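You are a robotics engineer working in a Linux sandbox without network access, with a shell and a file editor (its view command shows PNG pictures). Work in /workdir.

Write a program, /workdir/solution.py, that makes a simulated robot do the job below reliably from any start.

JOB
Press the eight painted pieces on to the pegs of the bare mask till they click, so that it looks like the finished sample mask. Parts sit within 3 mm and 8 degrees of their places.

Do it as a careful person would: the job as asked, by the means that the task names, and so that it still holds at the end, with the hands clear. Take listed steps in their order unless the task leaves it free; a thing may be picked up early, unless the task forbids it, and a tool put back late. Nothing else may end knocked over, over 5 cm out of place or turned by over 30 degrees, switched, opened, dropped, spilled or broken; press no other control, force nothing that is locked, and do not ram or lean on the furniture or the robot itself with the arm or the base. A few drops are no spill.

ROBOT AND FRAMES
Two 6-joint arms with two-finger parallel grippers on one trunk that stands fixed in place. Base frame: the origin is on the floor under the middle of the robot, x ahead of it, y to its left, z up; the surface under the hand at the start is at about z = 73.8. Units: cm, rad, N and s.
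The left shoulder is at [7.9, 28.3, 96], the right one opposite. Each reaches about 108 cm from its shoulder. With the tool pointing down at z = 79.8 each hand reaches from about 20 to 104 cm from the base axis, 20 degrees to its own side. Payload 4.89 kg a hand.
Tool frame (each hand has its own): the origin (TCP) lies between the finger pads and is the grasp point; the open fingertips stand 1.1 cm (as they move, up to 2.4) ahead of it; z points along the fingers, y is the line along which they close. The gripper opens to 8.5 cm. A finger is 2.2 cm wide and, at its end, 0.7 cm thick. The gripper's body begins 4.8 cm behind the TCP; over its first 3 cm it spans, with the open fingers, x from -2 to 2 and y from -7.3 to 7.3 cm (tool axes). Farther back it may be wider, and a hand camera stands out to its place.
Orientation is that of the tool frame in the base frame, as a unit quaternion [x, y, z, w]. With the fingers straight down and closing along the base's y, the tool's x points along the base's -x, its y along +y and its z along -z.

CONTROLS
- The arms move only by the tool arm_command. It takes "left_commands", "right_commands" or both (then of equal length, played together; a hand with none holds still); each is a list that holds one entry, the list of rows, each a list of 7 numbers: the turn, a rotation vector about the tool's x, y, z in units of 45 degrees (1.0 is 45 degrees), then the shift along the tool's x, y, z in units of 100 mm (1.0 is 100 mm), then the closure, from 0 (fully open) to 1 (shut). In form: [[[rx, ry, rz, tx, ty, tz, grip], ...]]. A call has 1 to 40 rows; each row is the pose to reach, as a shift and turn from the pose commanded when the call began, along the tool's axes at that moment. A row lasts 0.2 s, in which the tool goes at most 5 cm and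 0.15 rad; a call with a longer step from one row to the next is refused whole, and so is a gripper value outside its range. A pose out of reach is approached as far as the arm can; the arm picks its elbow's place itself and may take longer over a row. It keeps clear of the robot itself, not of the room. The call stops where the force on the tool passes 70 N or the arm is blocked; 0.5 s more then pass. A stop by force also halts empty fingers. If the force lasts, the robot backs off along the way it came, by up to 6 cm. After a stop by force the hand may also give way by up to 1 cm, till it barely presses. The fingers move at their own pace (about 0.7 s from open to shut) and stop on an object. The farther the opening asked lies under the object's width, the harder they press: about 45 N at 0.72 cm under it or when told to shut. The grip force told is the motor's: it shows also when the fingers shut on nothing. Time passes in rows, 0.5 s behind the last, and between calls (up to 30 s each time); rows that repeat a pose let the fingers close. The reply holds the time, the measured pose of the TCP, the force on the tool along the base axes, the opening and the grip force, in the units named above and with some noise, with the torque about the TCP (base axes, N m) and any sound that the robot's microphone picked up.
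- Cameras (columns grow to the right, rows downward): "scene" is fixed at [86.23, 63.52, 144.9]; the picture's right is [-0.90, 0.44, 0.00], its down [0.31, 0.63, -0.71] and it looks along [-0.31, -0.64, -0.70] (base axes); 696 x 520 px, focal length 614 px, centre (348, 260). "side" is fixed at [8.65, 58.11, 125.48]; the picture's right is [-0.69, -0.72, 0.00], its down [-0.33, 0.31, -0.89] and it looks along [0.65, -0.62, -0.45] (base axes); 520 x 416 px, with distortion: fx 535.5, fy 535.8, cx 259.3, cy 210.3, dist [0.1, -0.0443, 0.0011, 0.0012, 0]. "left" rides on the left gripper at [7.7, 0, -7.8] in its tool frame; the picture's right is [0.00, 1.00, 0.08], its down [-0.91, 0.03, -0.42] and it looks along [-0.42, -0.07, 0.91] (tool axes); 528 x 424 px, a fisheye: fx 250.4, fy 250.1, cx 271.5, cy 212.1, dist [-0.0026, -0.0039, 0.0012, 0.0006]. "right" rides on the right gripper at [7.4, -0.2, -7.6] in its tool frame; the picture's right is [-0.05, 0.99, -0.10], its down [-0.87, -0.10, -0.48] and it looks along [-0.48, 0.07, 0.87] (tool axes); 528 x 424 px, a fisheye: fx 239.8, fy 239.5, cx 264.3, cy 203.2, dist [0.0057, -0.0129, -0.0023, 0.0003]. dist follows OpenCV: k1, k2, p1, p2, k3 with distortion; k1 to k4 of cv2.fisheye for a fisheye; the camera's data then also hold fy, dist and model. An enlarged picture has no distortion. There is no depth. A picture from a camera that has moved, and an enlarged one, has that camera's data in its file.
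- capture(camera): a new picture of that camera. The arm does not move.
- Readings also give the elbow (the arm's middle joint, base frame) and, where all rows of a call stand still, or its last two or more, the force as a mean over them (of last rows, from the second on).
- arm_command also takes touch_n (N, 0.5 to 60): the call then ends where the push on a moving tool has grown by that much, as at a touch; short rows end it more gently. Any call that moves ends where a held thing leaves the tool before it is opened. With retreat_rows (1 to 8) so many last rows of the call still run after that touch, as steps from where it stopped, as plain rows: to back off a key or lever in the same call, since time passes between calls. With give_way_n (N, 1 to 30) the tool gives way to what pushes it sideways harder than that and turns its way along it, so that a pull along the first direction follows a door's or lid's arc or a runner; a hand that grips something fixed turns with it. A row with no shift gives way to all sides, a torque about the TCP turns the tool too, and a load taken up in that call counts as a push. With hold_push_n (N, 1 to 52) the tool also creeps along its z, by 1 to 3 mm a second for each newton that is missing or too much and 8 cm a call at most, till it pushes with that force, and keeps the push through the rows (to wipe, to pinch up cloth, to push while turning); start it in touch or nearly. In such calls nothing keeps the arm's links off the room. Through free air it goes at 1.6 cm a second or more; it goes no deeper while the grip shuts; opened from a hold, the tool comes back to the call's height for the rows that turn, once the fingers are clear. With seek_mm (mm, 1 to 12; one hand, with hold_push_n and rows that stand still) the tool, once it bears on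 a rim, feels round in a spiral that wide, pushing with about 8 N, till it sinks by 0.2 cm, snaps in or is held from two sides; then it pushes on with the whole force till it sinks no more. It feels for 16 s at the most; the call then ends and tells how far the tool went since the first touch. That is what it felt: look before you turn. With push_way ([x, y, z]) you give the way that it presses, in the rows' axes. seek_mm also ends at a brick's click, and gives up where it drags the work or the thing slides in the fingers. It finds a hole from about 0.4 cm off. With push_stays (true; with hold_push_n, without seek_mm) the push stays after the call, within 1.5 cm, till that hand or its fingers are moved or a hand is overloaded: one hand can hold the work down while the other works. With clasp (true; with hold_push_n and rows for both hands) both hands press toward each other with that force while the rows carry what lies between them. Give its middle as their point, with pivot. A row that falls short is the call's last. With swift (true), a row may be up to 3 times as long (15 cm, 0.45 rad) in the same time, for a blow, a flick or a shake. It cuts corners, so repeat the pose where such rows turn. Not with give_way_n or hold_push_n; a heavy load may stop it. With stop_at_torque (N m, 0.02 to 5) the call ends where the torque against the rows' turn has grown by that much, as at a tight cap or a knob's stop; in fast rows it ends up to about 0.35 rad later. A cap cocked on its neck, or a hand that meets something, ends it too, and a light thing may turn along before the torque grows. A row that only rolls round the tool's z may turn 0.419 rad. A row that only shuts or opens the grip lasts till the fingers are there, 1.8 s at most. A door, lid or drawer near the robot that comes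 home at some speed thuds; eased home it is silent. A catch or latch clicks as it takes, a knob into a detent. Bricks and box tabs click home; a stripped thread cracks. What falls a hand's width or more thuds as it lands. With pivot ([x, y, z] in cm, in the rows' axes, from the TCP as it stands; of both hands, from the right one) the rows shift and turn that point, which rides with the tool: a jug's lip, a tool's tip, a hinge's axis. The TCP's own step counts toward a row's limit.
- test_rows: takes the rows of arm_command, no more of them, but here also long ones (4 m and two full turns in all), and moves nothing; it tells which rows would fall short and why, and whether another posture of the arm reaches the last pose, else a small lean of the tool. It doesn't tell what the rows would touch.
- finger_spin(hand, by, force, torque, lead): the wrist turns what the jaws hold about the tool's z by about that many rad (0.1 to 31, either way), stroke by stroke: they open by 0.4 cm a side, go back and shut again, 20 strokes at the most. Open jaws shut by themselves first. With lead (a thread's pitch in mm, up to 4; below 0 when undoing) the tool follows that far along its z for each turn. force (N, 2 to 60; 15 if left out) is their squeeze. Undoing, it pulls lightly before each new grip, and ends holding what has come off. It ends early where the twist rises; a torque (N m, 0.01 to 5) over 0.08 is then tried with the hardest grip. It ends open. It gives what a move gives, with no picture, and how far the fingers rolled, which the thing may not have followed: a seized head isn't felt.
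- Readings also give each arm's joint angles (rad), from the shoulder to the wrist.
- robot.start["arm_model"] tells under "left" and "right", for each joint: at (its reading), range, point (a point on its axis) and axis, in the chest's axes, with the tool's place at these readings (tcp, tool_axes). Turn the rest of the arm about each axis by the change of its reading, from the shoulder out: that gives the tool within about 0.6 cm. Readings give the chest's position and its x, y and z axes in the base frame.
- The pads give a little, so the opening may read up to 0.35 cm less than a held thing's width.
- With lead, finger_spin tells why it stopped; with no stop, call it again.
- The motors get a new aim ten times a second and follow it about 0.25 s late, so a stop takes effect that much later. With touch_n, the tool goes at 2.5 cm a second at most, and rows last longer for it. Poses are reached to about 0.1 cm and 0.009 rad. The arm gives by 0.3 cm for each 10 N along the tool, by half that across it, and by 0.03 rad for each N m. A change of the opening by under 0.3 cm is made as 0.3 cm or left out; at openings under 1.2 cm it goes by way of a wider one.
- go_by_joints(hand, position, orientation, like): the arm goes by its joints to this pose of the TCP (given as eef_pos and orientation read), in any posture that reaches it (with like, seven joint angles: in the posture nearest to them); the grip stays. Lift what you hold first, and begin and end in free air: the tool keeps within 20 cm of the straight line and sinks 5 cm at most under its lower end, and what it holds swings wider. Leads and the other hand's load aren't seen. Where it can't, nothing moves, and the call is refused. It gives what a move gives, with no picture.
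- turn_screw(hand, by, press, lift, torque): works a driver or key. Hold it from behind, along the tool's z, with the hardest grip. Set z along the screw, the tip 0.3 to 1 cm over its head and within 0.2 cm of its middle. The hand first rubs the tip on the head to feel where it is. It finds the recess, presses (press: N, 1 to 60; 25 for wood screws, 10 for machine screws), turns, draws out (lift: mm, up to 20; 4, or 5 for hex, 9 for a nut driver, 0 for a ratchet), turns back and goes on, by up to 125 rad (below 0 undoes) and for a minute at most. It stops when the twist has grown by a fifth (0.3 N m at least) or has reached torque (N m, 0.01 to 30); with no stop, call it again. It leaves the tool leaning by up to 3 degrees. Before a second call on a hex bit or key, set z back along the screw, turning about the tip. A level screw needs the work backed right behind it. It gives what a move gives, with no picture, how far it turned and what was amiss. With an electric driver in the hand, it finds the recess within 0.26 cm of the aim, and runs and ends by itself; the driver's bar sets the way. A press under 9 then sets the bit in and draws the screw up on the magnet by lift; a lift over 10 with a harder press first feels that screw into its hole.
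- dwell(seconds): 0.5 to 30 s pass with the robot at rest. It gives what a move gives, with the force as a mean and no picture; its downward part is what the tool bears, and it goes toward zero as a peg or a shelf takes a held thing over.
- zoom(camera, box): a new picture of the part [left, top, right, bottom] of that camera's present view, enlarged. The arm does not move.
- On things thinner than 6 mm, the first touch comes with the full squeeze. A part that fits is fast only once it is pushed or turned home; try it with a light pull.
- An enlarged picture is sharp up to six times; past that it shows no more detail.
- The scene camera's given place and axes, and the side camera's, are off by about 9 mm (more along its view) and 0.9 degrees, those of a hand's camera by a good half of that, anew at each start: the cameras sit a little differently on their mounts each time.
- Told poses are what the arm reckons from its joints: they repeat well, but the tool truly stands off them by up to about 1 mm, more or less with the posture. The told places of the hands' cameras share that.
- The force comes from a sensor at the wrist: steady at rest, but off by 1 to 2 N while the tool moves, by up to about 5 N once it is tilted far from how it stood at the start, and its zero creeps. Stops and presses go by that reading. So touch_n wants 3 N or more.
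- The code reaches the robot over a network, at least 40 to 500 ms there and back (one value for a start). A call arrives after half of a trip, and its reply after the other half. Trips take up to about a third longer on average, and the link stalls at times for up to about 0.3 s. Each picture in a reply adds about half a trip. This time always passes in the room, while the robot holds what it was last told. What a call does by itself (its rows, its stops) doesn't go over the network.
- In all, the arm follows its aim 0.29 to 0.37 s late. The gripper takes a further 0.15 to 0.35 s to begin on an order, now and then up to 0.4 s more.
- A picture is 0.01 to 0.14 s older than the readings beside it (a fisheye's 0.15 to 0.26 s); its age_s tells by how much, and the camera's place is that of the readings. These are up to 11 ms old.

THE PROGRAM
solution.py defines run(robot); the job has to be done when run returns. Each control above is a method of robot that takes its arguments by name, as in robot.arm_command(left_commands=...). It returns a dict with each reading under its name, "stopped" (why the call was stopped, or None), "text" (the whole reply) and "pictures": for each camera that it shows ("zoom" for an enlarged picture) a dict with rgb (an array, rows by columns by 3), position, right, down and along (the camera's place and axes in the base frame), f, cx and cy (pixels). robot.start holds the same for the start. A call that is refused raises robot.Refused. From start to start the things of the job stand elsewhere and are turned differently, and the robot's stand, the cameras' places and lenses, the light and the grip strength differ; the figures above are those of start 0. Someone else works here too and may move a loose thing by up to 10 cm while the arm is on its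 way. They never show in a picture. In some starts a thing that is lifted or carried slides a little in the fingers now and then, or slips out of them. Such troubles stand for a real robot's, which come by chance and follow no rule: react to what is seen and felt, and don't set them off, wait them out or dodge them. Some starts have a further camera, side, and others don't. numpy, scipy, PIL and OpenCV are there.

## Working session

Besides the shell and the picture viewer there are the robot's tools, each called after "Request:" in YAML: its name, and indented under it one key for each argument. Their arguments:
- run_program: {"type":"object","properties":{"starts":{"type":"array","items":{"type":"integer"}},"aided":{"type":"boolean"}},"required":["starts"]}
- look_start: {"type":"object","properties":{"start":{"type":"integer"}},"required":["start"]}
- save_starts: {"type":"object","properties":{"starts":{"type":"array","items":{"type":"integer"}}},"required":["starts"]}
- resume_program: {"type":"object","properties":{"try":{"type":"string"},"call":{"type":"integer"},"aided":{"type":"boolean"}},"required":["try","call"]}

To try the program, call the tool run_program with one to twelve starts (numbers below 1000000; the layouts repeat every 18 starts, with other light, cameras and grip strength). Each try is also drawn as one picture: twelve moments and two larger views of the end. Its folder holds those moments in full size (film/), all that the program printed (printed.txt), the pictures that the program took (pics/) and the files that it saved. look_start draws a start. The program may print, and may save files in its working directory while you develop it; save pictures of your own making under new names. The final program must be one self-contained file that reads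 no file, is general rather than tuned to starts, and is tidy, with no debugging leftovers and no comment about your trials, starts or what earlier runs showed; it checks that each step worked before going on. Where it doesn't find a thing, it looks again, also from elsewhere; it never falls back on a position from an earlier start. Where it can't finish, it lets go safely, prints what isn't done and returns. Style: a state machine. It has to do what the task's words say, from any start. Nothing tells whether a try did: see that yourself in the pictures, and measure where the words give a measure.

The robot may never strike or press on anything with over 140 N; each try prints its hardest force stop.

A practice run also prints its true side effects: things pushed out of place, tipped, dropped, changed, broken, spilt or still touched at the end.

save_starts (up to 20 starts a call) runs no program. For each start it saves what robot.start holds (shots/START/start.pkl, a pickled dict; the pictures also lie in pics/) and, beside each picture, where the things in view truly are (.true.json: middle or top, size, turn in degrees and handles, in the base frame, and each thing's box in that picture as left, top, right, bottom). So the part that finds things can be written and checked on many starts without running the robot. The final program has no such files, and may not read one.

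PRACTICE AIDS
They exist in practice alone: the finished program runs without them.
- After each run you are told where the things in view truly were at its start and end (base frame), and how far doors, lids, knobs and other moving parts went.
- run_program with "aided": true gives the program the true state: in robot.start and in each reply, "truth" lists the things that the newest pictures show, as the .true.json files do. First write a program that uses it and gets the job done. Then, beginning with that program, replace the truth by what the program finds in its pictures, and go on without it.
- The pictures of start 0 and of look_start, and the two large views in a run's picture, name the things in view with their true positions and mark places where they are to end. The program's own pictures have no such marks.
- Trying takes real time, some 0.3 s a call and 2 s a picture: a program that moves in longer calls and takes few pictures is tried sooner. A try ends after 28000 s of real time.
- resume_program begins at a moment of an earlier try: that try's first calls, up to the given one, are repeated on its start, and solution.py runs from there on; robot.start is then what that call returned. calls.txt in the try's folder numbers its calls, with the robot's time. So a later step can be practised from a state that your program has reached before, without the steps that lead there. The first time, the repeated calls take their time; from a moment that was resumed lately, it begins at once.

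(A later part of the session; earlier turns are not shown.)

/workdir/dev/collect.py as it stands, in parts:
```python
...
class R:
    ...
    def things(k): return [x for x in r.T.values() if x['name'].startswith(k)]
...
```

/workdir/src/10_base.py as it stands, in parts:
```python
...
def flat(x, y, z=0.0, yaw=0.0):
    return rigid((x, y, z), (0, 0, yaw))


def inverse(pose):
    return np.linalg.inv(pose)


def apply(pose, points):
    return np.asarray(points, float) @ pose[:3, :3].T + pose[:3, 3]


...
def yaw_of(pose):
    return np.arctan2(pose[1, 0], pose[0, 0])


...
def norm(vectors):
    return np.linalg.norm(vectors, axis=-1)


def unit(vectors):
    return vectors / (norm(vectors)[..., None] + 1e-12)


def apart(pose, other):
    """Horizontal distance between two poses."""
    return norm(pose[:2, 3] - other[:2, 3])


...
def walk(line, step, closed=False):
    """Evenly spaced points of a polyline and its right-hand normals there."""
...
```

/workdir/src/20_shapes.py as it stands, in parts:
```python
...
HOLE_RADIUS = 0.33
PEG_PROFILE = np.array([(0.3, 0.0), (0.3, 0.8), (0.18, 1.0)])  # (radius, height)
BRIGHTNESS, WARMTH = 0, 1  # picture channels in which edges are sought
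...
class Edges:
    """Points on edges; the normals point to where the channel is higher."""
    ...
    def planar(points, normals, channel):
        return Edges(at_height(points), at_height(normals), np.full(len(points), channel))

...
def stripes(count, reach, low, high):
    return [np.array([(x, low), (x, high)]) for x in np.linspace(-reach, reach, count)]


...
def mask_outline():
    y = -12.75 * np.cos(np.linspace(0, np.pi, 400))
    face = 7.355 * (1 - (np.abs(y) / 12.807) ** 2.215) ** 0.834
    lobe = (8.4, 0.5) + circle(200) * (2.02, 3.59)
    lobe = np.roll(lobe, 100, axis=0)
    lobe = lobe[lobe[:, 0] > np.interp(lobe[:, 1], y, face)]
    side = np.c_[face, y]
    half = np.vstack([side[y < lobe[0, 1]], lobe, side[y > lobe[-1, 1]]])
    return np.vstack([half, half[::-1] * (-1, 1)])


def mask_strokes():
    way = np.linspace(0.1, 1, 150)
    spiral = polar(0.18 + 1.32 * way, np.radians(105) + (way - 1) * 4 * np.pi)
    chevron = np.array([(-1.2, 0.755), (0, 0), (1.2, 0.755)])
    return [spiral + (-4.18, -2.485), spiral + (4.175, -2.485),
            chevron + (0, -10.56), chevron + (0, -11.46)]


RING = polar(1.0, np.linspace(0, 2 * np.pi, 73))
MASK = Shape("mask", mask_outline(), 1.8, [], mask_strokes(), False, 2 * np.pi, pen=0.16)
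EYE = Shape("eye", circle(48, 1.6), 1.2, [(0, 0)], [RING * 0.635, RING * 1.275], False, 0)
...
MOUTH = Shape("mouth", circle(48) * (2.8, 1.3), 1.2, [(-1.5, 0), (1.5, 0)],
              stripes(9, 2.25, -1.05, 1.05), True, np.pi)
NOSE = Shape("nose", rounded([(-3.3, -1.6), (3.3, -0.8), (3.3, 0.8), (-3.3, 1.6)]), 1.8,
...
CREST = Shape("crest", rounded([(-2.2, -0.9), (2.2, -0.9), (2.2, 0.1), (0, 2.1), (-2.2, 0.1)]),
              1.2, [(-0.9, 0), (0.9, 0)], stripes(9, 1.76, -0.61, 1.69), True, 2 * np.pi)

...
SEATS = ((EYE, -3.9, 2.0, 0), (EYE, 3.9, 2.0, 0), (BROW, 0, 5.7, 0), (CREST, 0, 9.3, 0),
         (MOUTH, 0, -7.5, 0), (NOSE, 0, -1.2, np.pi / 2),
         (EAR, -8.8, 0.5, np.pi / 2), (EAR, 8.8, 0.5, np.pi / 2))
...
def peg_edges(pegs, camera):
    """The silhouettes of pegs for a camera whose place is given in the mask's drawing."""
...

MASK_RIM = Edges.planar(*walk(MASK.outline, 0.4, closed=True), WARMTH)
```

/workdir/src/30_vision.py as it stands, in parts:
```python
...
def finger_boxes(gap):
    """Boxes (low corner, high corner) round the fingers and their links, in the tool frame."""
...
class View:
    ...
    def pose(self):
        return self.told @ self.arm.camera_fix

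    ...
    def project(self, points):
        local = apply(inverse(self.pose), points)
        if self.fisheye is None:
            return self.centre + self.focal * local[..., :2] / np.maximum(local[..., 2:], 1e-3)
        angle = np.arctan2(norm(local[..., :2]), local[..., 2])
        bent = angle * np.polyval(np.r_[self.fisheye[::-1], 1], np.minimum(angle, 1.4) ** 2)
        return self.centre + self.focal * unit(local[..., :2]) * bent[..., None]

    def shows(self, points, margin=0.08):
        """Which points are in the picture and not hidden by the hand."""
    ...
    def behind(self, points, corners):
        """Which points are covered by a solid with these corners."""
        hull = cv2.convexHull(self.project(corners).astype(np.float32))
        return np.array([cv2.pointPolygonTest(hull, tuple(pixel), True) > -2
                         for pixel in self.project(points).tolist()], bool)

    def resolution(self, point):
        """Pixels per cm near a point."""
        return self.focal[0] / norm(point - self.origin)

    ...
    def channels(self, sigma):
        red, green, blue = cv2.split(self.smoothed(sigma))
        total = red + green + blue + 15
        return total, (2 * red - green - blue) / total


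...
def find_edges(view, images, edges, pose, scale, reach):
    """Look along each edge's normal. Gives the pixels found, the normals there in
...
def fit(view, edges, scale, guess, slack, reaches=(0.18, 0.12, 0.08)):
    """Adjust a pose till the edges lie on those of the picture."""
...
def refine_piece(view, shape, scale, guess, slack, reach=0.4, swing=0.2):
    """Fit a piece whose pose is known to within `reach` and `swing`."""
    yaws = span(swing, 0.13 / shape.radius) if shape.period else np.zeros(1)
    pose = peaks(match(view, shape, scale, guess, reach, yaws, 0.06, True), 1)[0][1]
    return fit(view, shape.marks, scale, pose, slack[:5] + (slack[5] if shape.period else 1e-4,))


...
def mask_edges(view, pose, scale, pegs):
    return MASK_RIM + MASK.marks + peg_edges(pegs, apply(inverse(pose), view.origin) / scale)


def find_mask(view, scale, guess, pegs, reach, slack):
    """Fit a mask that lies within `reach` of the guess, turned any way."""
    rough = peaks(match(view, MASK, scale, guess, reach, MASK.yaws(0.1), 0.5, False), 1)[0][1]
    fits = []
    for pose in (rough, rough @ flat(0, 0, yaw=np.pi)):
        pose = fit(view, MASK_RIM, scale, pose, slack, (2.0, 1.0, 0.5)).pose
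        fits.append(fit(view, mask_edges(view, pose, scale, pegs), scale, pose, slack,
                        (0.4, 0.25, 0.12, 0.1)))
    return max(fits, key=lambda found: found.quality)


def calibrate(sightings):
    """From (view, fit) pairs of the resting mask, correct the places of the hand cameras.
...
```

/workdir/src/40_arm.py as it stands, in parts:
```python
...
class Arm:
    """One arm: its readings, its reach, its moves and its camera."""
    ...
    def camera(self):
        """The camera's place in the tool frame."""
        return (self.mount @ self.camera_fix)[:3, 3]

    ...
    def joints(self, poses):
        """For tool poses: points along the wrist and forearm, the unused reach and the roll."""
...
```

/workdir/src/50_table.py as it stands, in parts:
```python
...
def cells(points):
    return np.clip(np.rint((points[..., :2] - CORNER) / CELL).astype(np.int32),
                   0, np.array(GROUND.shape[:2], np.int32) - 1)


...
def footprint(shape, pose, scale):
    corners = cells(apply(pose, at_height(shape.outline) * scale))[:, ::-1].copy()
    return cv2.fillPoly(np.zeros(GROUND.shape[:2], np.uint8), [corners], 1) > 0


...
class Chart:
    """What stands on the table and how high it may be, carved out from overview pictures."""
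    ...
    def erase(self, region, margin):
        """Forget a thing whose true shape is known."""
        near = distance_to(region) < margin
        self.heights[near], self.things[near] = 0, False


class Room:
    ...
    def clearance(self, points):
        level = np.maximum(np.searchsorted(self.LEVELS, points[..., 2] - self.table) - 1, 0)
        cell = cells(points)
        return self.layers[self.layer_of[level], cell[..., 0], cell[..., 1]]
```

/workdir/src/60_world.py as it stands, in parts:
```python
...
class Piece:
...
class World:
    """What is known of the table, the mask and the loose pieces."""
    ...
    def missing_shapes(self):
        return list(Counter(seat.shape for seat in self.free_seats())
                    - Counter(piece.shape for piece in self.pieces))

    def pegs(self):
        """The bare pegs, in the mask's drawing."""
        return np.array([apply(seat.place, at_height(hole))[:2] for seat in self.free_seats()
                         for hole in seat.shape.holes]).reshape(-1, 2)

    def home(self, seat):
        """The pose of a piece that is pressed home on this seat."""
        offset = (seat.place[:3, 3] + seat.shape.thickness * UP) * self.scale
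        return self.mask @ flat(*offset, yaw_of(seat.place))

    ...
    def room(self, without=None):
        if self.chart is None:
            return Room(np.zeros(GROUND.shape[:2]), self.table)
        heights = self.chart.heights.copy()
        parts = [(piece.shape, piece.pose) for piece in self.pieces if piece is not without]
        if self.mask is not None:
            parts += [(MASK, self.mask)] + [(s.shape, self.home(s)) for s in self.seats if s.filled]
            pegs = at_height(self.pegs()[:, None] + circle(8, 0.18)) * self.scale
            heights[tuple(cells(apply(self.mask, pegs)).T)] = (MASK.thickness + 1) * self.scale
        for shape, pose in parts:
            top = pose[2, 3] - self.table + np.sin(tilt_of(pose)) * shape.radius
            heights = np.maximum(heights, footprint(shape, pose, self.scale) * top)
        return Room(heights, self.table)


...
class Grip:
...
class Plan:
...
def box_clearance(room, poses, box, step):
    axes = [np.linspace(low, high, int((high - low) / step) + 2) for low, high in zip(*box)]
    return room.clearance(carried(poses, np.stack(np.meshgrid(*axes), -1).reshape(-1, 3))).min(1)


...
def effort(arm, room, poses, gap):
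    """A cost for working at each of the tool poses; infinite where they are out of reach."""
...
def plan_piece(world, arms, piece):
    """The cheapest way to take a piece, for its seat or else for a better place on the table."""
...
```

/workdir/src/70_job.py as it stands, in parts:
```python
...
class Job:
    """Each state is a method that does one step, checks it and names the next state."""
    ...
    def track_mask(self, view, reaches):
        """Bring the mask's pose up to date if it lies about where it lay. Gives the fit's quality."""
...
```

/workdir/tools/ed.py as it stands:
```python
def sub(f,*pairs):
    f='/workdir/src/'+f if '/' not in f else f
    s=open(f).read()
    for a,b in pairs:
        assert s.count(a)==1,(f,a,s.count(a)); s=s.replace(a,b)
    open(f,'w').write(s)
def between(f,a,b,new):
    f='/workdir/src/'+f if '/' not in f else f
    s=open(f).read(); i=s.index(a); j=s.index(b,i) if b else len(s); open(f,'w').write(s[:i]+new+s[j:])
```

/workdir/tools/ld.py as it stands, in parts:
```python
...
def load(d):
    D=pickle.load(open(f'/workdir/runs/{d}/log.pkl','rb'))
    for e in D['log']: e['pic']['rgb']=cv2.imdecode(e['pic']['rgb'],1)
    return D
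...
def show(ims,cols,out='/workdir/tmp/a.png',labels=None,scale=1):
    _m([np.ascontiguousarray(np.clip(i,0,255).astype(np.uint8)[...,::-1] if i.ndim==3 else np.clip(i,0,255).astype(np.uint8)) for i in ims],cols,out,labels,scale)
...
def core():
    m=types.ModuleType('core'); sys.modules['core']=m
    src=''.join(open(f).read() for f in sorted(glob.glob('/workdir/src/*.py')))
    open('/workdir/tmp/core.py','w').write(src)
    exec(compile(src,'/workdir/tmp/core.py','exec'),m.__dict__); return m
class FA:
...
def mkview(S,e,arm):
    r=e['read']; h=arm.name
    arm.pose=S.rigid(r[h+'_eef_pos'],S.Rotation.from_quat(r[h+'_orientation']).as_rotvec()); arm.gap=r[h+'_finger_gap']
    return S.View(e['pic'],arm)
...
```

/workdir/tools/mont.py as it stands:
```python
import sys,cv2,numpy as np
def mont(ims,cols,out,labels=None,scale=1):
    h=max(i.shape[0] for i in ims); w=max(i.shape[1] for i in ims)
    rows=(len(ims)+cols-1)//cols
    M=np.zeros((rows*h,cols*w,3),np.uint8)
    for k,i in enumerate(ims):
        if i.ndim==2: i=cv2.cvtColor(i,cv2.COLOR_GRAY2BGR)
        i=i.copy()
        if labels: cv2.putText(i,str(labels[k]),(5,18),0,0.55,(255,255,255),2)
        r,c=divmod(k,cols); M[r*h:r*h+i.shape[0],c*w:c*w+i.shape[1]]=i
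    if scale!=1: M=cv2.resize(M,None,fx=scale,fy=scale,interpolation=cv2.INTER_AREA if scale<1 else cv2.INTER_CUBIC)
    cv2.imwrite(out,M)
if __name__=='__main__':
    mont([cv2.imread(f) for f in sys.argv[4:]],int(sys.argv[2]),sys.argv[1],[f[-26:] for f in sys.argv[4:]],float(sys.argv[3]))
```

View /workdir/runs/011_start3/film.png

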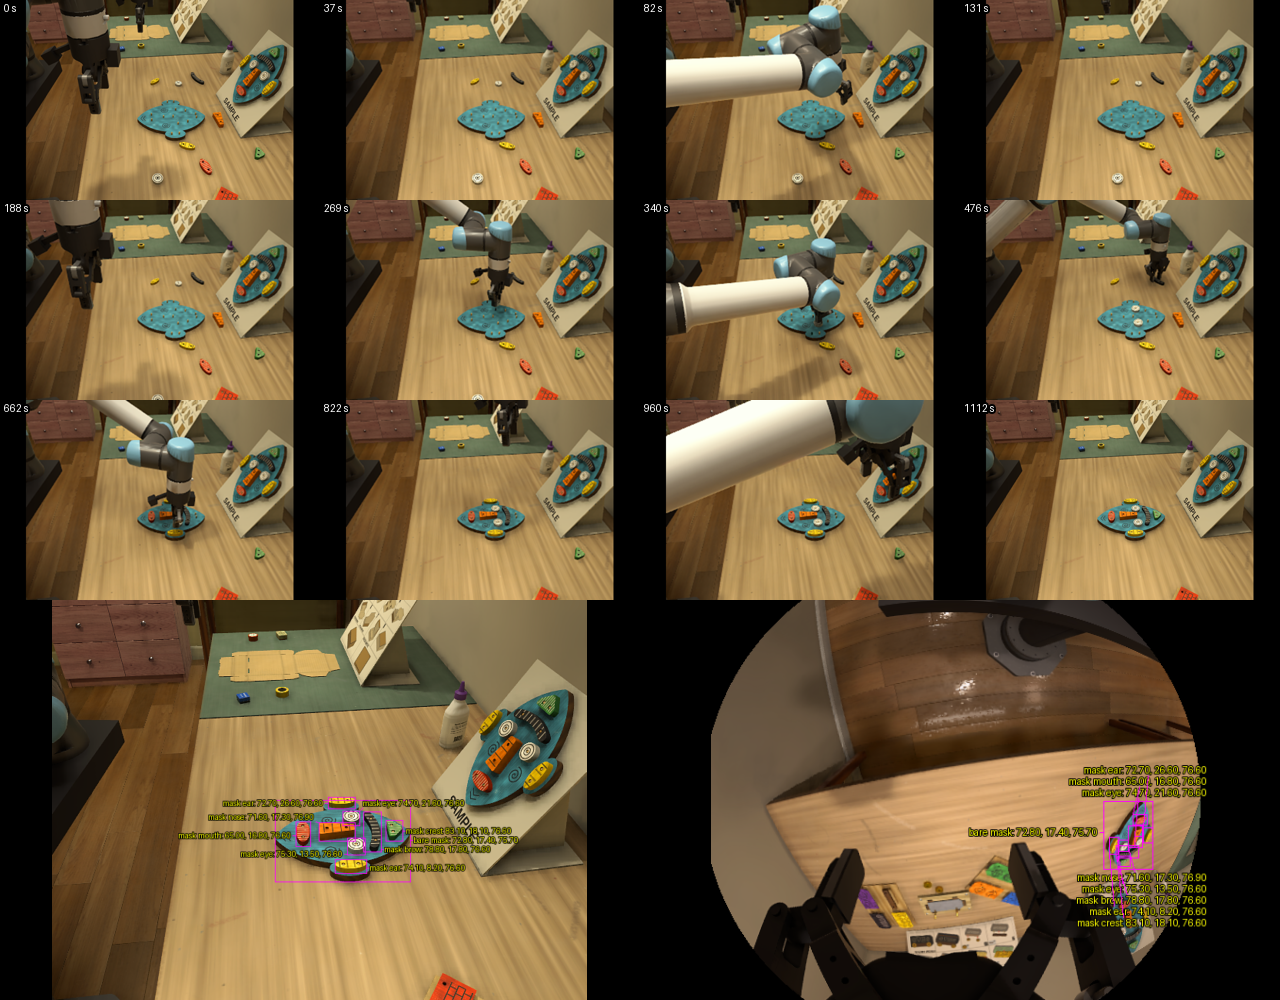

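```bash
cd /workdir && for s in 8 7 4 6 5; do python3 tools/rep.py c 11_$s 0 200 1200 | python3 -c "
import sys,re
L=sys.stdin.read().split('\n')
for i,l in enumerate(L[:-1]):
    if 'SET_ON' in l and 'ALIGN' in L[i+1]:
        for x in L[i-1:i+3]:
            x=re.sub(r'#\d+ arm_c (\w)\w+ t=\S+',r'\1',x); x=re.sub(r'gap (\S+) \S+','',x); x=re.sub(r'#\d+ (capture|zoom) \w+ (\[.*?\] )?','',x); x=re.sub(r'F \[.*?\]','',x); print($s,x[:235])
"; done | head -36
```

```text
8 17 ALIGN brow | pic39 | track q 0.629 317 d [0.05 0.04 0.02] [-0.1 0. -0.] | pic40 | track q 0.66 66 d [0.01 -0.03 0.04] [-0. -0. -0.2] | refine brow q 0.907 d [0.03 0.02 0.03] [-0.1 -0. -0.]
8 18 SET_ON brow | r [59.53, -0.33, 79.73]   | r [59.47, -0.33, 78.85]   | r [59.46, -0.33, 78.37]   {'touch_n': 5} TOUCH | r [59.37, -0.25, 80.57]  
8 19 ALIGN brow | pic41 | track q 0.636 315 d [0.01 0.02 0.01] [-0.1 0. 0.1] | pic42 | track q 0.636 56 d [0.03 -0.02 0.05] [0. -0. -0.1] | refine brow q 0.924 d [-0.02 0.02 0.] [-0.1 -0.1 0.1]
8 20 SET_ON brow | r [59.45, -0.33, 79.71]   | r [59.51, -0.27, 78.84]   | r [59.44, -0.18, 78.52]   {'touch_n': 5} TOUCH | r [59.43, -0.2, 80.73]  
8 19 ALIGN brow | pic41 | track q 0.636 315 d [0.01 0.02 0.01] [-0.1 0. 0.1] | pic42 | track q 0.636 56 d [0.03 -0.02 0.05] [0. -0. -0.1] | refine brow q 0.924 d [-0.02 0.02 0.] [-0.1 -0.1 0.1]
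8 20 SET_ON brow | r [59.45, -0.33, 79.71]   | r [59.51, -0.27, 78.84]   | r [59.44, -0.18, 78.52]   {'touch_n': 5} TOUCH | r [59.43, -0.2, 80.73]  
8 21 ALIGN brow | pic43 | track q 0.628 311 d [-0.03 0.03 0.02] [-0.1 0.1 0.1] | pic44 | track q 0.587 54 d [0.03 -0.03 0.05] [0. 0. 0.] | refine brow q 0.918 d [0. -0.01 0.02] [0. 0. -0.]
8 22 SET_ON brow | r [59.45, -0.37, 79.7]   | r [59.41, -0.25, 78.84]   | r [59.51, -0.22, 77.47]   {'touch_n': 5} TOUCH | r [59.51, -0.22, 77.47]   | r [59.49, -0.24, 82.45]  
8 30 ALIGN crest | pic48 | track q 0.713 57 d [-0.06 0.13 0.26] [-0.1 0. 0.1] | pic49 | track q 0.729 51 d [0.02 -0.1 -0.03] [-0. 0. 0.1] | refine crest q 0.936 d [-0.04 0.03 0.07] [-0.6 0.2 -0.3]
8 31 SET_ON crest | r [56.51, -0.81, 79.38]   | r [56.5, -0.82, 78.58]   | r [56.52, -0.81, 78.16]   {'touch_n': 5} TOUCH | r [56.51, -0.81, 80.33]  
8 32 ALIGN crest | pic50 | track q 0.691 56 d [0. 0.15 0.26] [-0.1 0. 0.4] | pic51 | track q 0.786 55 d [-0.02 -0.1 -0.04] [-0. 0. -0.4] | refine crest q 0.955 d [-0.04 -0.02 -0.01] [-0.6 0.1 0.]
8 33 SET_ON crest | r [56.35, -0.8, 79.37]   | r [56.44, -0.87, 78.56]   | r [56.5, -0.84, 77.28]   {'touch_n': 5} TOUCH | r [56.5, -0.85, 77.29]   | r [56.46, -0.84, 82.29]  
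7 17 ALIGN eye | pic40 | track q 0.579 350 d [-0.02 -0.01 -0.02] [0.2 0.1 -0.1] | pic41 | track q 0.782 187 d [-0.01 -0.01 0.06] [0. -0. 0.] | refine eye q 0.94 d [0.01 -0. -0.] [0.2 -0.9 -0.]
7 18 SET_ON eye | l [79.56, 9.59, 81.48]   | l [79.56, 9.6, 80.74]   | l [79.56, 9.6, 80.08]   {'touch_n': 5} TOUCH | l [79.56, 9.59, 82.31]  
7 19 ALIGN eye | pic42 | track q 0.621 375 d [-0.03 -0.04 -0.01] [0.2 0.2 0.3] | pic43 | track q 0.777 185 d [-0.01 -0.02 0.06] [0. -0. -0.1] | refine eye q 0.928 d [0.03 0.02 -0.] [-0.1 -0.1 -0.]
7 20 SET_ON eye | l [79.38, 9.6, 81.56]   | l [79.46, 9.6, 80.7]   | l [79.45, 9.61, 79.31]   {'touch_n': 5} TOUCH | l [79.45, 9.61, 79.31]   | l [79.46, 9.6, 84.31]  
7 28 ALIGN brow | pic47 | track q 0.636 286 d [-0.03 0. -0.12] [0.3 0.1 0.2] | pic48 | track q 0.787 111 d [0. 0.03 -0.06] [-0. -0. -0.1] | refine brow q 0.918 d [-0.03 0.04 0.02] [-0. 0.1 -1.2]
7 29 SET_ON brow | r [84.58, 6.88, 81.71]   | r [84.61, 6.89, 80.94]   | r [84.57, 6.83, 80.32]   {'touch_n': 5} TOUCH | r [84.65, 6.97, 82.5]  
7 30 ALIGN brow | pic49 | track q 0.658 293 d [-0. -0.01 -0.1] [0.3 0.1 0.2] | pic50 | track q 0.789 101 d [0. 0.02 -0.06] [-0. -0. -0.1] | refine brow q 0.918 d [-0.03 0.01 -0.01] [0.1 0. 0.1]
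7 31 SET_ON brow | r [84.62, 6.85, 81.76]   | r [84.6, 6.86, 80.9]   | r [84.59, 6.87, 79.52]   {'touch_n': 5} TOUCH | r [84.58, 6.87, 79.52]   | r [84.39, 6.79, 84.55]  
4 8 ALIGN eye | pic35 | track q 0.538 128 d [-0.05 -0.08 -0.01] [-0. -0.1 0.1] | pic36 | track q 0.537 58 d [0.04 0.13 0.06] [0. 0. -0.3] | refine eye q 0.946 d [0.06 -0.06 -0.] [0.6 -0.3 0.]
4 9 SET_ON eye | l [57.71, 14.66, 80.18]   | l [57.73, 14.64, 79.39]   | l [57.66, 14.6, 78.91]   {'touch_n': 5} TOUCH | l [57.67, 14.58, 81.07]  
4 10 ALIGN eye | pic37 | track q 0.47 111 d [-0.02 -0.08 -0.04] [-0.1 0. 0.3] | pic38 | track q 0.533 57 d [0.03 0.07 0.02] [0. 0. -0.2] | refine eye q 0.958 d [-0.01 0.01 -0.] [0. -0. -0.]
4 11 SET_ON eye | l [57.69, 14.73, 80.18]   | l [57.68, 14.57, 79.29]   | l [57.85, 14.63, 77.91]   {'touch_n': 5} TOUCH | l [57.8, 14.71, 77.92]   | l [57.72, 14.65, 82.88]  
4 42 ALIGN crest | pic69 | track q 0.628 59 d [-0.04 0.16 0.21] [-0.1 -0. 0.] | pic70 | track q 0.75 54 d [0.01 -0.15 -0.05] [-0. -0. 0.] | refine crest q 0.945 d [-0.08 0.03 0.03] [-0.5 -0.1 -0.2]
4 43 SET_ON crest | l [52.0, 8.6, 79.7]   | l [52.07, 8.66, 78.98]   | l [51.98, 8.62, 78.63]   {'touch_n': 5} TOUCH | l [51.97, 8.62, 80.84]  
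4 44 ALIGN crest | pic71 | track q 0.583 49 d [0. 0.09 0.09] [-0. -0. 0.1] | pic72 | track q 0.757 53 d [0.01 -0.11 -0.07] [-0. 0. -0.] | refine crest q 0.964 d [-0. -0.03 -0.] [-0.1 0.1 0.]
4 45 SET_ON crest | l [52.07, 8.64, 79.68]   | l [51.97, 8.67, 78.94]   | l [52.06, 8.63, 77.63]   {'touch_n': 5} TOUCH | l [52.06, 8.63, 77.64]   | l [52.03, 8.64, 82.62]  
6 62 ALIGN ear | pic66 | track q 0.667 311 d [-0.06 0.04 -0.01] [0. 0. 0.1] | pic67 | track q 0.903 149 d [0.01 -0.02 0.07] [0. 0. 0.] | refine ear q 0.966 d [-0.04 0.11 0.05] [0.2 0. 0.1]
6 63 SET_ON ear | l [80.3, -2.66, 80.07]   | l [80.29, -2.63, 79.3]   | l [80.22, -2.68, 78.83]   {'touch_n': 5} TOUCH | l [80.2, -2.69, 81.03]  
6 64 ALIGN ear | pic68 | track q 0.7 326 d [0.03 -0.01 0.03] [-0. -0. -0.1] | pic69 | track q 0.88 146 d [-0. -0. 0.08] [0. 0. 0.1] | refine ear q 0.94 d [-0.06 -0.05 0.05] [-0. 0.1 -0.1]
6 65 SET_ON ear | l [80.28, -2.62, 80.09]   | l [80.33, -2.64, 79.27]   | l [80.3, -2.63, 77.94]   {'touch_n': 5} TOUCH | l [80.3, -2.64, 77.94]   | l [80.27, -2.64, 82.87]  
5 59 ALIGN crest | pic107 | track q 0.657 46 d [0.05 0.02 -0.07] [-0. 0. 0.3] | pic108 | track q 0.714 50 d [0.01 -0.03 -0.01] [-0. -0. -0.2] | refine crest q 0.927 d [-0.05 -0.03 0.06] [-0.4 0.3 -0.2]
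5 60 SET_ON crest | r [85.25, -0.33, 79.95]   | r [85.3, -0.37, 79.12]   | r [85.28, -0.26, 78.69]   {'touch_n': 5} TOUCH | r [85.28, -0.28, 80.87]  
5 61 ALIGN crest | pic109 | track q 0.7 49 d [-0. 0.03 0.05] [0. -0. 0.4] | pic110 | track q 0.786 55 d [-0.02 -0.04 -0.02] [-0. -0. -0.4] | refine crest q 0.932 d [-0.04 -0.01 0.] [0. 0. -0.]
5 62 SET_ON crest | r [85.31, -0.37, 79.96]   | r [85.28, -0.37, 79.06]   | r [85.26, -0.29, 77.78]   {'touch_n': 5} TOUCH | r [85.26, -0.29, 77.77]   | r [85.23, -0.3, 82.75]  
```

```bash
cd /workdir && cat >> tools/ld.py <<'E'
def restore(S,e):
    st=e['st']; w=S.World(); w.mask,w.scale,w.table,w.calibrated=st['mask'],st['scale'],st['table'],True
    for s,f in zip(w.seats,st['filled']): s.filled=f
    a=FA(e['tag'][1]); a.camera_fix=st['fix'][a.name]; v=mkview(S,e,a)
    J=S.Job.__new__(S.Job); J.world=w; J.arm=a; J.grip=None if st['grip'] is None else S.Grip(st['grip'],a.gap,True)
    J.seat=None if st['seat'] is None else w.seats[st['seat']]
    if st['piece']: J.plan=S.Plan(0,a,S.Piece(getattr(S,st['piece'][0].upper()),st['piece'][1]),None,True)
    return J,v
E
cat > dev/t_bias.py <<'E'
import sys; sys.path.insert(0,'/workdir/tools')
from ld import *
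import collections
S=core(); R=collections.defaultdict(list)
for d in sorted(glob.glob('runs/'+sys.argv[1]+'_*')):
    D=load(d[5:]); last={}
    for e in D['log']:
        if e['state']=='inspect': last[e['st']['seat']]=e
    rows=[]
    for e in last.values():
        J,v=restore(S,e); w=J.world; q=J.track_mask(v,(.3,.15,.08)); h=w.home(J.seat)
        f=S.refine_piece(v,J.seat.shape,w.scale,h,S.HELD); d3=f.pose[:3,3]-h[:3,3]+[0,0,.11]
        ray=S.unit(h[:3,3]-v.origin); fw=S.unit(ray*[1,1,0]); 
        onplane=d3-ray*d3[2]/ray[2]
        r=[d3@fw,d3@np.cross(S.UP,fw),d3[2],w.mask[2,3]-w.table-1.8*w.scale,*(w.mask[:3,:3].T@onplane)[:2],np.degrees(S.yaw_of(S.inverse(h)@f.pose))]
        R[e['st']['seat']].append(r); rows.append(r)
    print(d,np.mean(rows,0))
for k in sorted(R): print(k,S.SEATS[k][0].name,np.mean(R[k],0),np.std(R[k],0))
E
python3 dev/t_bias.py 011; python3 - <<'E'
import json,glob
for s in range(1,9):
    for f in glob.glob(f'/workdir/shots/{s}/pics/*.true.json'):
        d=json.load(open(f)); d=d['things'] if isinstance(d,dict) else d
        m=[t for t in d if t['name']=='bare mask']
        if m: print(s,round(m[0]['size'][1]/25.67,3),m[0]['foot_top_z'],end=' | '); break
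E
```

```text
runs/011_start1 [ 0.049 -0.004  0.004 -0.    -0.005  0.023  0.082]
runs/011_start2 [ 0.042 -0.001  0.013 -0.009 -0.03   0.014 -0.02 ]
runs/011_start3 [ 0.041  0.007 -0.006  0.015 -0.004  0.017 -0.139]
runs/011_start4 [ 0.083 -0.015 -0.018 -0.006 -0.01  -0.055 -0.004]
runs/011_start5 [ 0.077 -0.01  -0.029  0.019 -0.013  0.01   0.095]
runs/011_start6 [ 0.046 -0.007 -0.006  0.013 -0.007  0.031 -0.073]
runs/011_start7 [ 0.035  0.004  0.014 -0.002  0.016  0.033  0.033]
runs/011_start8 [ 0.074 -0.007  0.008  0.004 -0.019 -0.051  0.002]
0 eye [ 0.06  -0.004 -0.032  0.     0.012  0.008  0.001] [0.045 0.018 0.069 0.031 0.024 0.038 0.005]
1 eye [ 0.072  0.005 -0.022 -0.001 -0.038 -0.001 -0.001] [0.038 0.023 0.048 0.021 0.026 0.049 0.005]
2 brow [ 0.088 -0.011 -0.036 -0.009  0.013 -0.034  0.102] [0.02  0.038 0.024 0.017 0.07  0.012 0.199]
3 crest [ 0.025  0.005  0.04   0.003 -0.016 -0.051 -0.05 ] [0.096 0.014 0.064 0.038 0.018 0.064 0.262]
4 mouth [ 0.092 -0.028 -0.049  0.013 -0.037  0.051 -0.187] [0.025 0.044 0.039 0.01  0.055 0.008 0.351]
5 nose [ 0.035  0.     0.035 -0.014 -0.008  0.01   0.013] [0.015 0.005 0.037 0.021 0.028 0.047 0.077]
6 ear [ 0.037 -0.031  0.015  0.033  0.07   0.013  0.019] [0.019 0.061 0.039 0.034 0.008 0.043 0.193]
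7 ear [ 0.039  0.031  0.029  0.008 -0.069  0.026  0.08 ] [0.02  0.063 0.042 0.033 0.008 0.051 0.278]
1 0.943 [73.5, 76.1] | 2 1.067 [73.7, 76.7] | 3 1.044 [74.2, 77.1] | 4 1.028 [73.4, 76.3] | 5 0.943 [73.6, 76.2] | 6 0.923 [73.7, 76.2] | 7 0.989 [74.9, 77.7] | 8 1.052 [73.1, 76.0] | 
```

```bash
cd /workdir && cat > dev/t_rim.py <<'E'
import sys; sys.path.insert(0,'/workdir/tools')
from ld import *
S=core(); R=[]; PG=[]
for d in sorted(glob.glob('runs/011_*')):
    D=load(d[5:]); st=[e for e in D['log'] if e['state']=='approach'][0]['st']; sc=st['scale']/1.0105
    es=[e for e in D['log'] if e['state']=='calibrate']+[e for e in D['log'] if e['state'] in('inspect','align') and e['st']['seat'] in(0,1,4,5)]
    for e in es:
        if e['state']=='calibrate': e['st']=st
        J,v=restore(S,e); w=J.world
        cam=S.apply(S.inverse(w.mask),v.origin)/sc
        covers=[(s.shape,w.home(s)) for s in w.seats if s.filled]+([(J.plan.piece.shape,v.tool@S.inverse(J.grip.pose))] if J.grip else [])
        def vis(E):
            for sh,p in covers: E=E[~v.behind(S.apply(w.mask,E.points*w.scale),S.apply(p,sh.corners*w.scale*1.05))]
            return E[v.shows(S.apply(w.mask,E.points*w.scale),.2)]
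        f=S.fit(v,vis(S.MASK.marks),sc,w.mask,(2,2,.01,.001,.001,.1))
        if f.edges is None or len(f.edges.points)<120: continue
        res=v.resolution(w.mask[:3,3]); ims=v.channels(max(.7,.015*res))
        for E,out in((vis(S.MASK_RIM),R),(vis(S.peg_edges(w.pegs(),cam)),PG)):
            if len(E.points)<2: continue
            px,n,ok=S.find_edges(v,ims,E,f.pose,sc,.25); m=((px-v.project(S.apply(f.pose,E.points*sc)))*n).sum(1)
            lean=((E.points[:,:2]-cam[:2])*E.normals[:,:2]).sum(1)/cam[2]
            out.append(np.c_[m,lean,np.full(len(m),res),E.points[:,:2],E.normals[:,:2],np.full(len(m),int(d[-1]))][ok])
R=np.vstack(R);PG=np.vstack(PG)
for name,A in(('rim',R),('peg',PG)):
  print(name)
  for lo,hi in((0,19),(19,26),(26,99)):
    B=A[(A[:,2]>lo)&(A[:,2]<=hi)]
    print(lo,len(B),[f"{l:.2f}:{np.median(B[abs(B[:,1]-l)<.08,0]):.3f}" for l in np.arange(-.75,.9,.15) if (abs(B[:,1]-l)<.08).sum()>10])
  print(' by start',[round(np.median(A[A[:,7]==s,0]),3).item() for s in range(1,9)])
ang=np.degrees(np.arctan2(R[:,4],abs(R[:,3]))); print([f"{a}:{np.median(R[abs(ang-a)<5,0]):.3f}" for a in range(-85,90,10)])
for p in S.World().pegs():
    B=PG[S.norm(PG[:,3:5]-p)<.5]; print(p,len(B),np.linalg.lstsq(np.c_[B[:,5:7],np.ones(len(B)),B[:,1]],B[:,0],rcond=None)[0])
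E
python3 dev/t_rim.py
```

```text
rim
0 16136 ['-0.75:0.037', '-0.60:0.023', '-0.45:0.030', '-0.30:0.059', '-0.15:0.087', '0.00:0.085', '0.15:0.073', '0.30:0.065', '0.45:0.067', '0.60:0.071', '0.75:0.060']
19 0 []
26 1879 ['-0.60:-0.030', '-0.45:-0.040', '-0.30:0.037', '-0.15:0.039', '0.00:0.037', '0.15:0.057', '0.30:0.065', '0.45:0.063', '0.60:0.072', '0.75:0.065']
 by start [0.063, 0.073, 0.069, 0.076, 0.065, 0.067, 0.065, 0.082]
peg
0 14759 ['-0.75:-0.121', '-0.60:-0.096', '-0.45:-0.060', '-0.30:-0.028', '-0.15:-0.003', '0.00:0.024', '0.15:0.053', '0.30:0.069', '0.45:0.089', '0.60:0.104', '0.75:0.125']
19 0 []
26 1149 ['-0.75:-0.119', '-0.60:-0.093', '-0.45:-0.065', '-0.30:-0.031', '-0.15:-0.009', '0.00:0.009', '0.15:0.022', '0.30:0.029', '0.45:0.037', '0.60:0.051', '0.75:0.063']
 by start [0.021, 0.022, 0.032, 0.022, 0.023, 0.019, 0.022, 0.018]
['-85:0.052', '-75:0.052', '-65:0.060', '-55:0.054', '-45:0.056', '-35:0.062', '-25:0.067', '-15:0.033', '-5:0.078', '5:0.086', '15:0.100', '25:0.045', '35:0.094', '45:0.094', '55:0.095', '65:0.103', '75:0.119', '85:0.124']
[-3.9  2. ] 1029 [-0.009  0.037  0.03   0.136]
[3.9 2. ] 1051 [-0.004  0.032  0.007  0.148]
[-3.   5.7] 959 [-0.008  0.045  0.011  0.146]
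[3.  5.7] 1025 [0.004 0.033 0.024 0.139]
[-0.9  9.3] 867 [0.    0.06  0.023 0.122]
[0.9 9.3] 949 [0.001 0.047 0.023 0.131]
[-1.5 -7.5] 1187 [-0.019  0.027  0.014  0.139]
[ 1.5 -7.5] 1251 [-0.015  0.023  0.016  0.128]
[-0. -3.] 1572 [-0.005  0.025  0.009  0.151]
[0.  0.6] 1276 [0.002 0.029 0.016 0.155]
[-8.8 -0.8] 1136 [-0.028  0.034  0.02   0.116]
[-8.8  1.8] 1050 [-0.029  0.048  0.017  0.111]
[ 8.8 -0.8] 1308 [-0.001  0.013  0.024  0.121]
[8.8 1.8] 1248 [0.003 0.016 0.013 0.126]
```

```bash
cd /workdir && python3 - <<'E'
import sys; sys.path.insert(0,'tools')
from ed import *
sub('20_shapes.py',('np.array([(0.3, 0.0), (0.3, 0.8), (0.18, 1.0)])','np.array([(0.29, 0.07), (0.29, 0.96), (0.2, 1.1)])'),
('mask_outline(), 1.8,','mask_outline(), 1.7,'),
('y = -12.75 *','y = -12.83 *'),('7.355 * (1 - (np.abs(y) / 12.807)','7.425 * (1 - (np.abs(y) / 12.9)'),('(2.02, 3.59)','(2.09, 3.65)'),
('(-4.18, -2.485), spiral + (4.175, -2.485)','(-4.175, -2.515), spiral + (4.18, -2.515)'),('(0, -10.56), chevron + (0, -11.46)','(0, -10.59), chevron + (0, -11.49)'),
('''MASK_RIM = Edges.planar(*walk(MASK.outline, 0.4, closed=True), WARMTH)
''','''def rim_edges(camera):
    """The mask's rim; where the camera faces its side, the bevel hides a little of the paint."""
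    points, normals = walk(MASK.outline, 0.4, closed=True)
    facing = ((camera[:2] - points) * normals).sum(1) / camera[2]
    bevel = np.interp(facing, (0.15, 0.5), (0, 0.08))
    return Edges.planar(points - normals * bevel[:, None], normals, WARMTH)
'''))
sub('30_vision.py',('''    return MASK_RIM + MASK.marks + peg_edges(pegs, apply(inverse(pose), view.origin) / scale)
''','''    camera = apply(inverse(pose), view.origin) / scale
    return rim_edges(camera) + MASK.marks + peg_edges(pegs, camera)
'''),('''        pose = fit(view, MASK_RIM, scale, pose, slack, (2.0, 1.0, 0.5)).pose
''','''        rim = rim_edges(apply(inverse(pose), view.origin) / scale)
        pose = fit(view, rim, scale, pose, slack, (2.0, 1.0, 0.5)).pose
'''))
sub('60_world.py',('(MASK.thickness + 1) * self.scale','(\n                MASK.thickness + PEG_PROFILE[-1, 1]) * self.scale'))
E
cat > dev/t_bias.py <<'E'
import sys; sys.path.insert(0,'/workdir/tools')
from ld import *
import collections
S=core(); R=collections.defaultdict(list)
for d in sorted(glob.glob('runs/'+sys.argv[1]+'_*')):
    D=load(d[5:]); last={}; arms={h:FA(h) for h in('left','right')}; sg=[]
    for e in D['log']:
        if e['state']=='inspect': last[e['st']['seat']]=e
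        if e['state']=='calibrate':
            v=mkview(S,e,arms[e['tag'][1]]); sg.append((v,S.find_mask(v,1.,S.flat(*e['st']['mask'][:2,3],75.5),S.World().pegs(),4,S.UNSCALED)))
    P,sc,fx,mis=S.calibrate([x for x in sg if x[1].quality>.55]); rows=[]
    for e in last.values():
        e['st'].update(scale=sc,table=P[2,3]-1.7*sc,fix={a.name:x for a,x in fx.items()})
        J,v=restore(S,e); w=J.world; q=J.track_mask(v,(.3,.15,.08)); h=w.home(J.seat)
        f=S.refine_piece(v,J.seat.shape,w.scale,h,S.HELD); d3=f.pose[:3,3]-h[:3,3]
        ray=S.unit(h[:3,3]-v.origin); fw=S.unit(ray*[1,1,0]); 
        onplane=d3-ray*d3[2]/ray[2]
        r=[d3@fw,d3@np.cross(S.UP,fw),d3[2],w.mask[2,3]-w.table-1.7*w.scale,*(w.mask[:3,:3].T@onplane)[:2],q,f.quality]
        R[e['st']['seat']].append(r); rows.append(r)
    print(d,np.mean(rows,0),'sc %.3f table %.2f mis %.3f'%(sc,P[2,3]-1.7*sc,mis),np.sort([f.quality for v,f in sg]).round(2)[[0,1,2,-1]],len(sg))
for k in sorted(R): print(k,S.SEATS[k][0].name,np.mean(R[k],0),np.std(R[k],0))
E
python3 dev/t_bias.py 011
```

```text
runs/011_start1 [-0.002  0.002 -0.007 -0.017 -0.007 -0.009  0.767  0.921] sc 0.949 table 73.45 mis 0.073 [0.72 0.74 0.75 0.89] 12
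runs/011_start2 [-0.006  0.003  0.    -0.027 -0.005 -0.017  0.774  0.935] sc 1.073 table 73.81 mis 0.076 [0.76 0.77 0.78 0.86] 12
runs/011_start3 [-0.001  0.001 -0.021 -0.008  0.    -0.012  0.756  0.928] sc 1.051 table 74.18 mis 0.118 [0.72 0.75 0.75 0.81] 12
runs/011_start4 [ 0.033 -0.001 -0.014 -0.021 -0.001 -0.023  0.814  0.958] sc 1.034 table 73.43 mis 0.065 [0.73 0.73 0.74 0.86] 12
runs/011_start5 [ 0.01  -0.    -0.012 -0.008 -0.004 -0.012  0.837  0.959] sc 0.950 table 73.63 mis 0.078 [0.81 0.82 0.82 0.88] 12
runs/011_start6 [-0.008  0.003 -0.008  0.004 -0.004 -0.012  0.812  0.953] sc 0.929 table 73.63 mis 0.101 [0.77 0.77 0.79 0.84] 12
runs/011_start7 [-0.01  -0.003 -0.011 -0.018 -0.    -0.016  0.789  0.93 ] sc 0.993 table 74.96 mis 0.110 [0.67 0.7  0.71 0.84] 12
runs/011_start8 [ 0.02  -0.003  0.01  -0.025 -0.004 -0.014  0.771  0.947] sc 1.058 table 73.03 mis 0.075 [0.74 0.75 0.76 0.81] 12
0 eye [ 0.021 -0.001 -0.021 -0.032  0.006 -0.003  0.792  0.947] [0.038 0.01  0.06  0.015 0.011 0.009 0.033 0.021]
1 eye [ 0.015  0.004 -0.001 -0.038 -0.01  -0.008  0.807  0.957] [0.03  0.007 0.057 0.013 0.007 0.014 0.022 0.029]
2 brow [ 0.019 -0.004 -0.012 -0.052 -0.004 -0.003  0.812  0.892] [0.019 0.01  0.023 0.021 0.018 0.009 0.039 0.031]
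3 crest [-0.029  0.005  0.084 -0.064 -0.011 -0.013  0.668  0.934] [0.039 0.01  0.033 0.018 0.013 0.021 0.103 0.016]
4 mouth [ 0.06  -0.004 -0.111  0.052 -0.006  0.008  0.81   0.925] [0.015 0.007 0.023 0.017 0.009 0.004 0.039 0.024]
5 nose [ 0.007  0.002 -0.029  0.041  0.001 -0.03   0.799  0.965] [0.025 0.016 0.028 0.018 0.009 0.004 0.02  0.019]
6 ear [-0.032 -0.008  0.013 -0.007  0.011 -0.037  0.827  0.956] [0.02  0.012 0.052 0.029 0.004 0.016 0.03  0.026]
7 ear [-0.026  0.007  0.016 -0.021 -0.012 -0.028  0.806  0.956] [0.033 0.014 0.044 0.028 0.011 0.014 0.042 0.023]
```

```bash
cd /workdir && python3 - <<'E'
import sys; sys.path.insert(0,'tools')
from ed import *
sub('20_shapes.py',('stripes(9, 2.25,','stripes(9, 2.235,'),('stripes(9, 1.76,','stripes(9, 1.77,'))
E
cat >> tools/ld.py <<'E'
def world_of(S,d,upto=None):
    D=load(d); s=int(d.split('start')[1]); L=D['log']
    e=[x for x in L if x['state']=='approach'][0]; J,_=restore(S,e); w=J.world
    class Rb: start=pickle.load(open(f'/workdir/shots/{s%18}/start.pkl','rb'))
    arms=[S.Arm(Rb,h) for h in('left','right')]; fa={h:FA(h) for h in('left','right')}
    for h in fa: fa[h].camera_fix=e['st']['fix'][h]
    V=[mkview(S,x,fa[x['tag'][1]]) for x in L if x['state']=='survey'][:8]
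    w.chart=S.Chart(V,w.table); w.chart.erase(S.footprint(S.MASK,w.mask,w.scale),2.)
    for x in L:
        if x['state']=='approach':
            n,p=x['st']['piece']; sh=getattr(S,n.upper())
            if sh in w.missing_shapes() and all(S.apart(p,q.pose)>2 for q in w.pieces) and w.chart.things[tuple(S.cells(p[:3,3]))]: w.pieces.append(S.Piece(sh,p))
    for p in w.pieces: w.chart.erase(S.footprint(p.shape,p.pose,w.scale),1.8)
    return w,arms,D
def explain(S,arm,room,T,gap):
    P=T[None]; return np.array([S.box_clearance(room,P,b,1.)[0] for b in S.finger_boxes(gap)+S.BODY_BOXES]).round(1),room.clearance(arm.joints(P)[0]-5*S.UP)[0].round(1),round(S.effort(arm,room,P,gap)[0],2)
def draw(S,w,plans=()):
    H=w.chart.heights.copy()
    for p in w.pieces: H[S.footprint(p.shape,p.pose,w.scale)]=1.2
    H[S.footprint(S.MASK,w.mask,w.scale)]=1.7
    im=cv2.applyColorMap(np.clip(H*7+15,0,255).astype(np.uint8),cv2.COLORMAP_JET)[...,::-1].copy()*(H>0)[...,None].astype(np.uint8)
    for arm,T,gap in plans:
        for b in S.finger_boxes(gap)+S.BODY_BOXES:
            c=np.array(np.meshgrid(*zip(*b))).reshape(3,-1).T; cv2.polylines(im,[cv2.convexHull(S.cells(S.apply(T,c))[:,::-1].copy())],True,(255,255,255),1)
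        cv2.polylines(im,[S.cells(arm.joints(T)[0])[:,::-1].copy()],False,(255,0,255),2)
    return im
E
cat > dev/t_plan.py <<'E'
import sys,time; sys.path.insert(0,'/workdir/tools')
from ld import *
S=core(); ims=[]
for d in sys.argv[1:]:
    w,arms,D=world_of(S,d); pl=[]
    for p in w.pieces:
        t0=time.time(); r=S.plan_piece(w,arms,p); T=p.pose@r.grip.pose; j=r.arm.joints(T)
        if r.cost>.9:
            print(d,p.shape.name,p.pose[:2,3].round(0),'cost %.2f'%r.cost,r.arm.name,'w %.1f lean %.2f spare %.1f roll %.1f'%(r.grip.width,np.arccos(-T[2,2].clip(-1,1)),j[1],j[2]),r.direct,r.grip.firm,'t %.1f'%(time.time()-t0),*explain(S,r.arm,w.room(p),T,r.grip.width+1.6)); pl.append((r.arm,T,r.grip.width+1.6))
    ims.append(draw(S,w,pl))
show(ims,2 if len(ims)<5 else 3)
E
python3 dev/t_plan.py 011_start{1,3,5,6}
```

```text
011_start1 crest [ 77. -24.] cost 0.92 right w 4.2 lean 0.12 spare 23.3 roll -0.1 True True t 0.2 [ 9.2  8.8  7.2  6.5  3.5 10.1  8.1  7.2  9.2  8.1  8.1] [ 33.9  17.1   5.6  27.4 100. ] 0.64
011_start1 mouth [75. 20.] cost 1.75 left w 5.2 lean 0.00 spare 20.5 roll 0.4 False False t 0.4 [ 2.6  7.   9.9  9.9  3.8  7.2 19.6 17.2 12.7 12.5 12. ] [ 30.   30.5  16.9  17.4 100. ] 0.0
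011_start1 ear [ 74. -32.] cost 1.83 right w 4.5 lean 0.00 spare 24.1 roll 1.8 False False t 0.5 [ 5.4  5.4  5.1  4.5  4.   4.1  3.2  3.5  3.9 11.8  1.5] [ 32.8  35.5  22.7  23.9 100. ] 0.07
011_start3 crest [102.   1.] cost 6.74 left w 4.6 lean 0.65 spare 1.2 roll 0.1 False True t 0.9 [ 2.6  1.6 -0.9 -1.6  8.9  8.6  8.1  6.1  1.4  4.4  3.3] [16.7 21.1 15.3 26.6 36.8] 5.5
```

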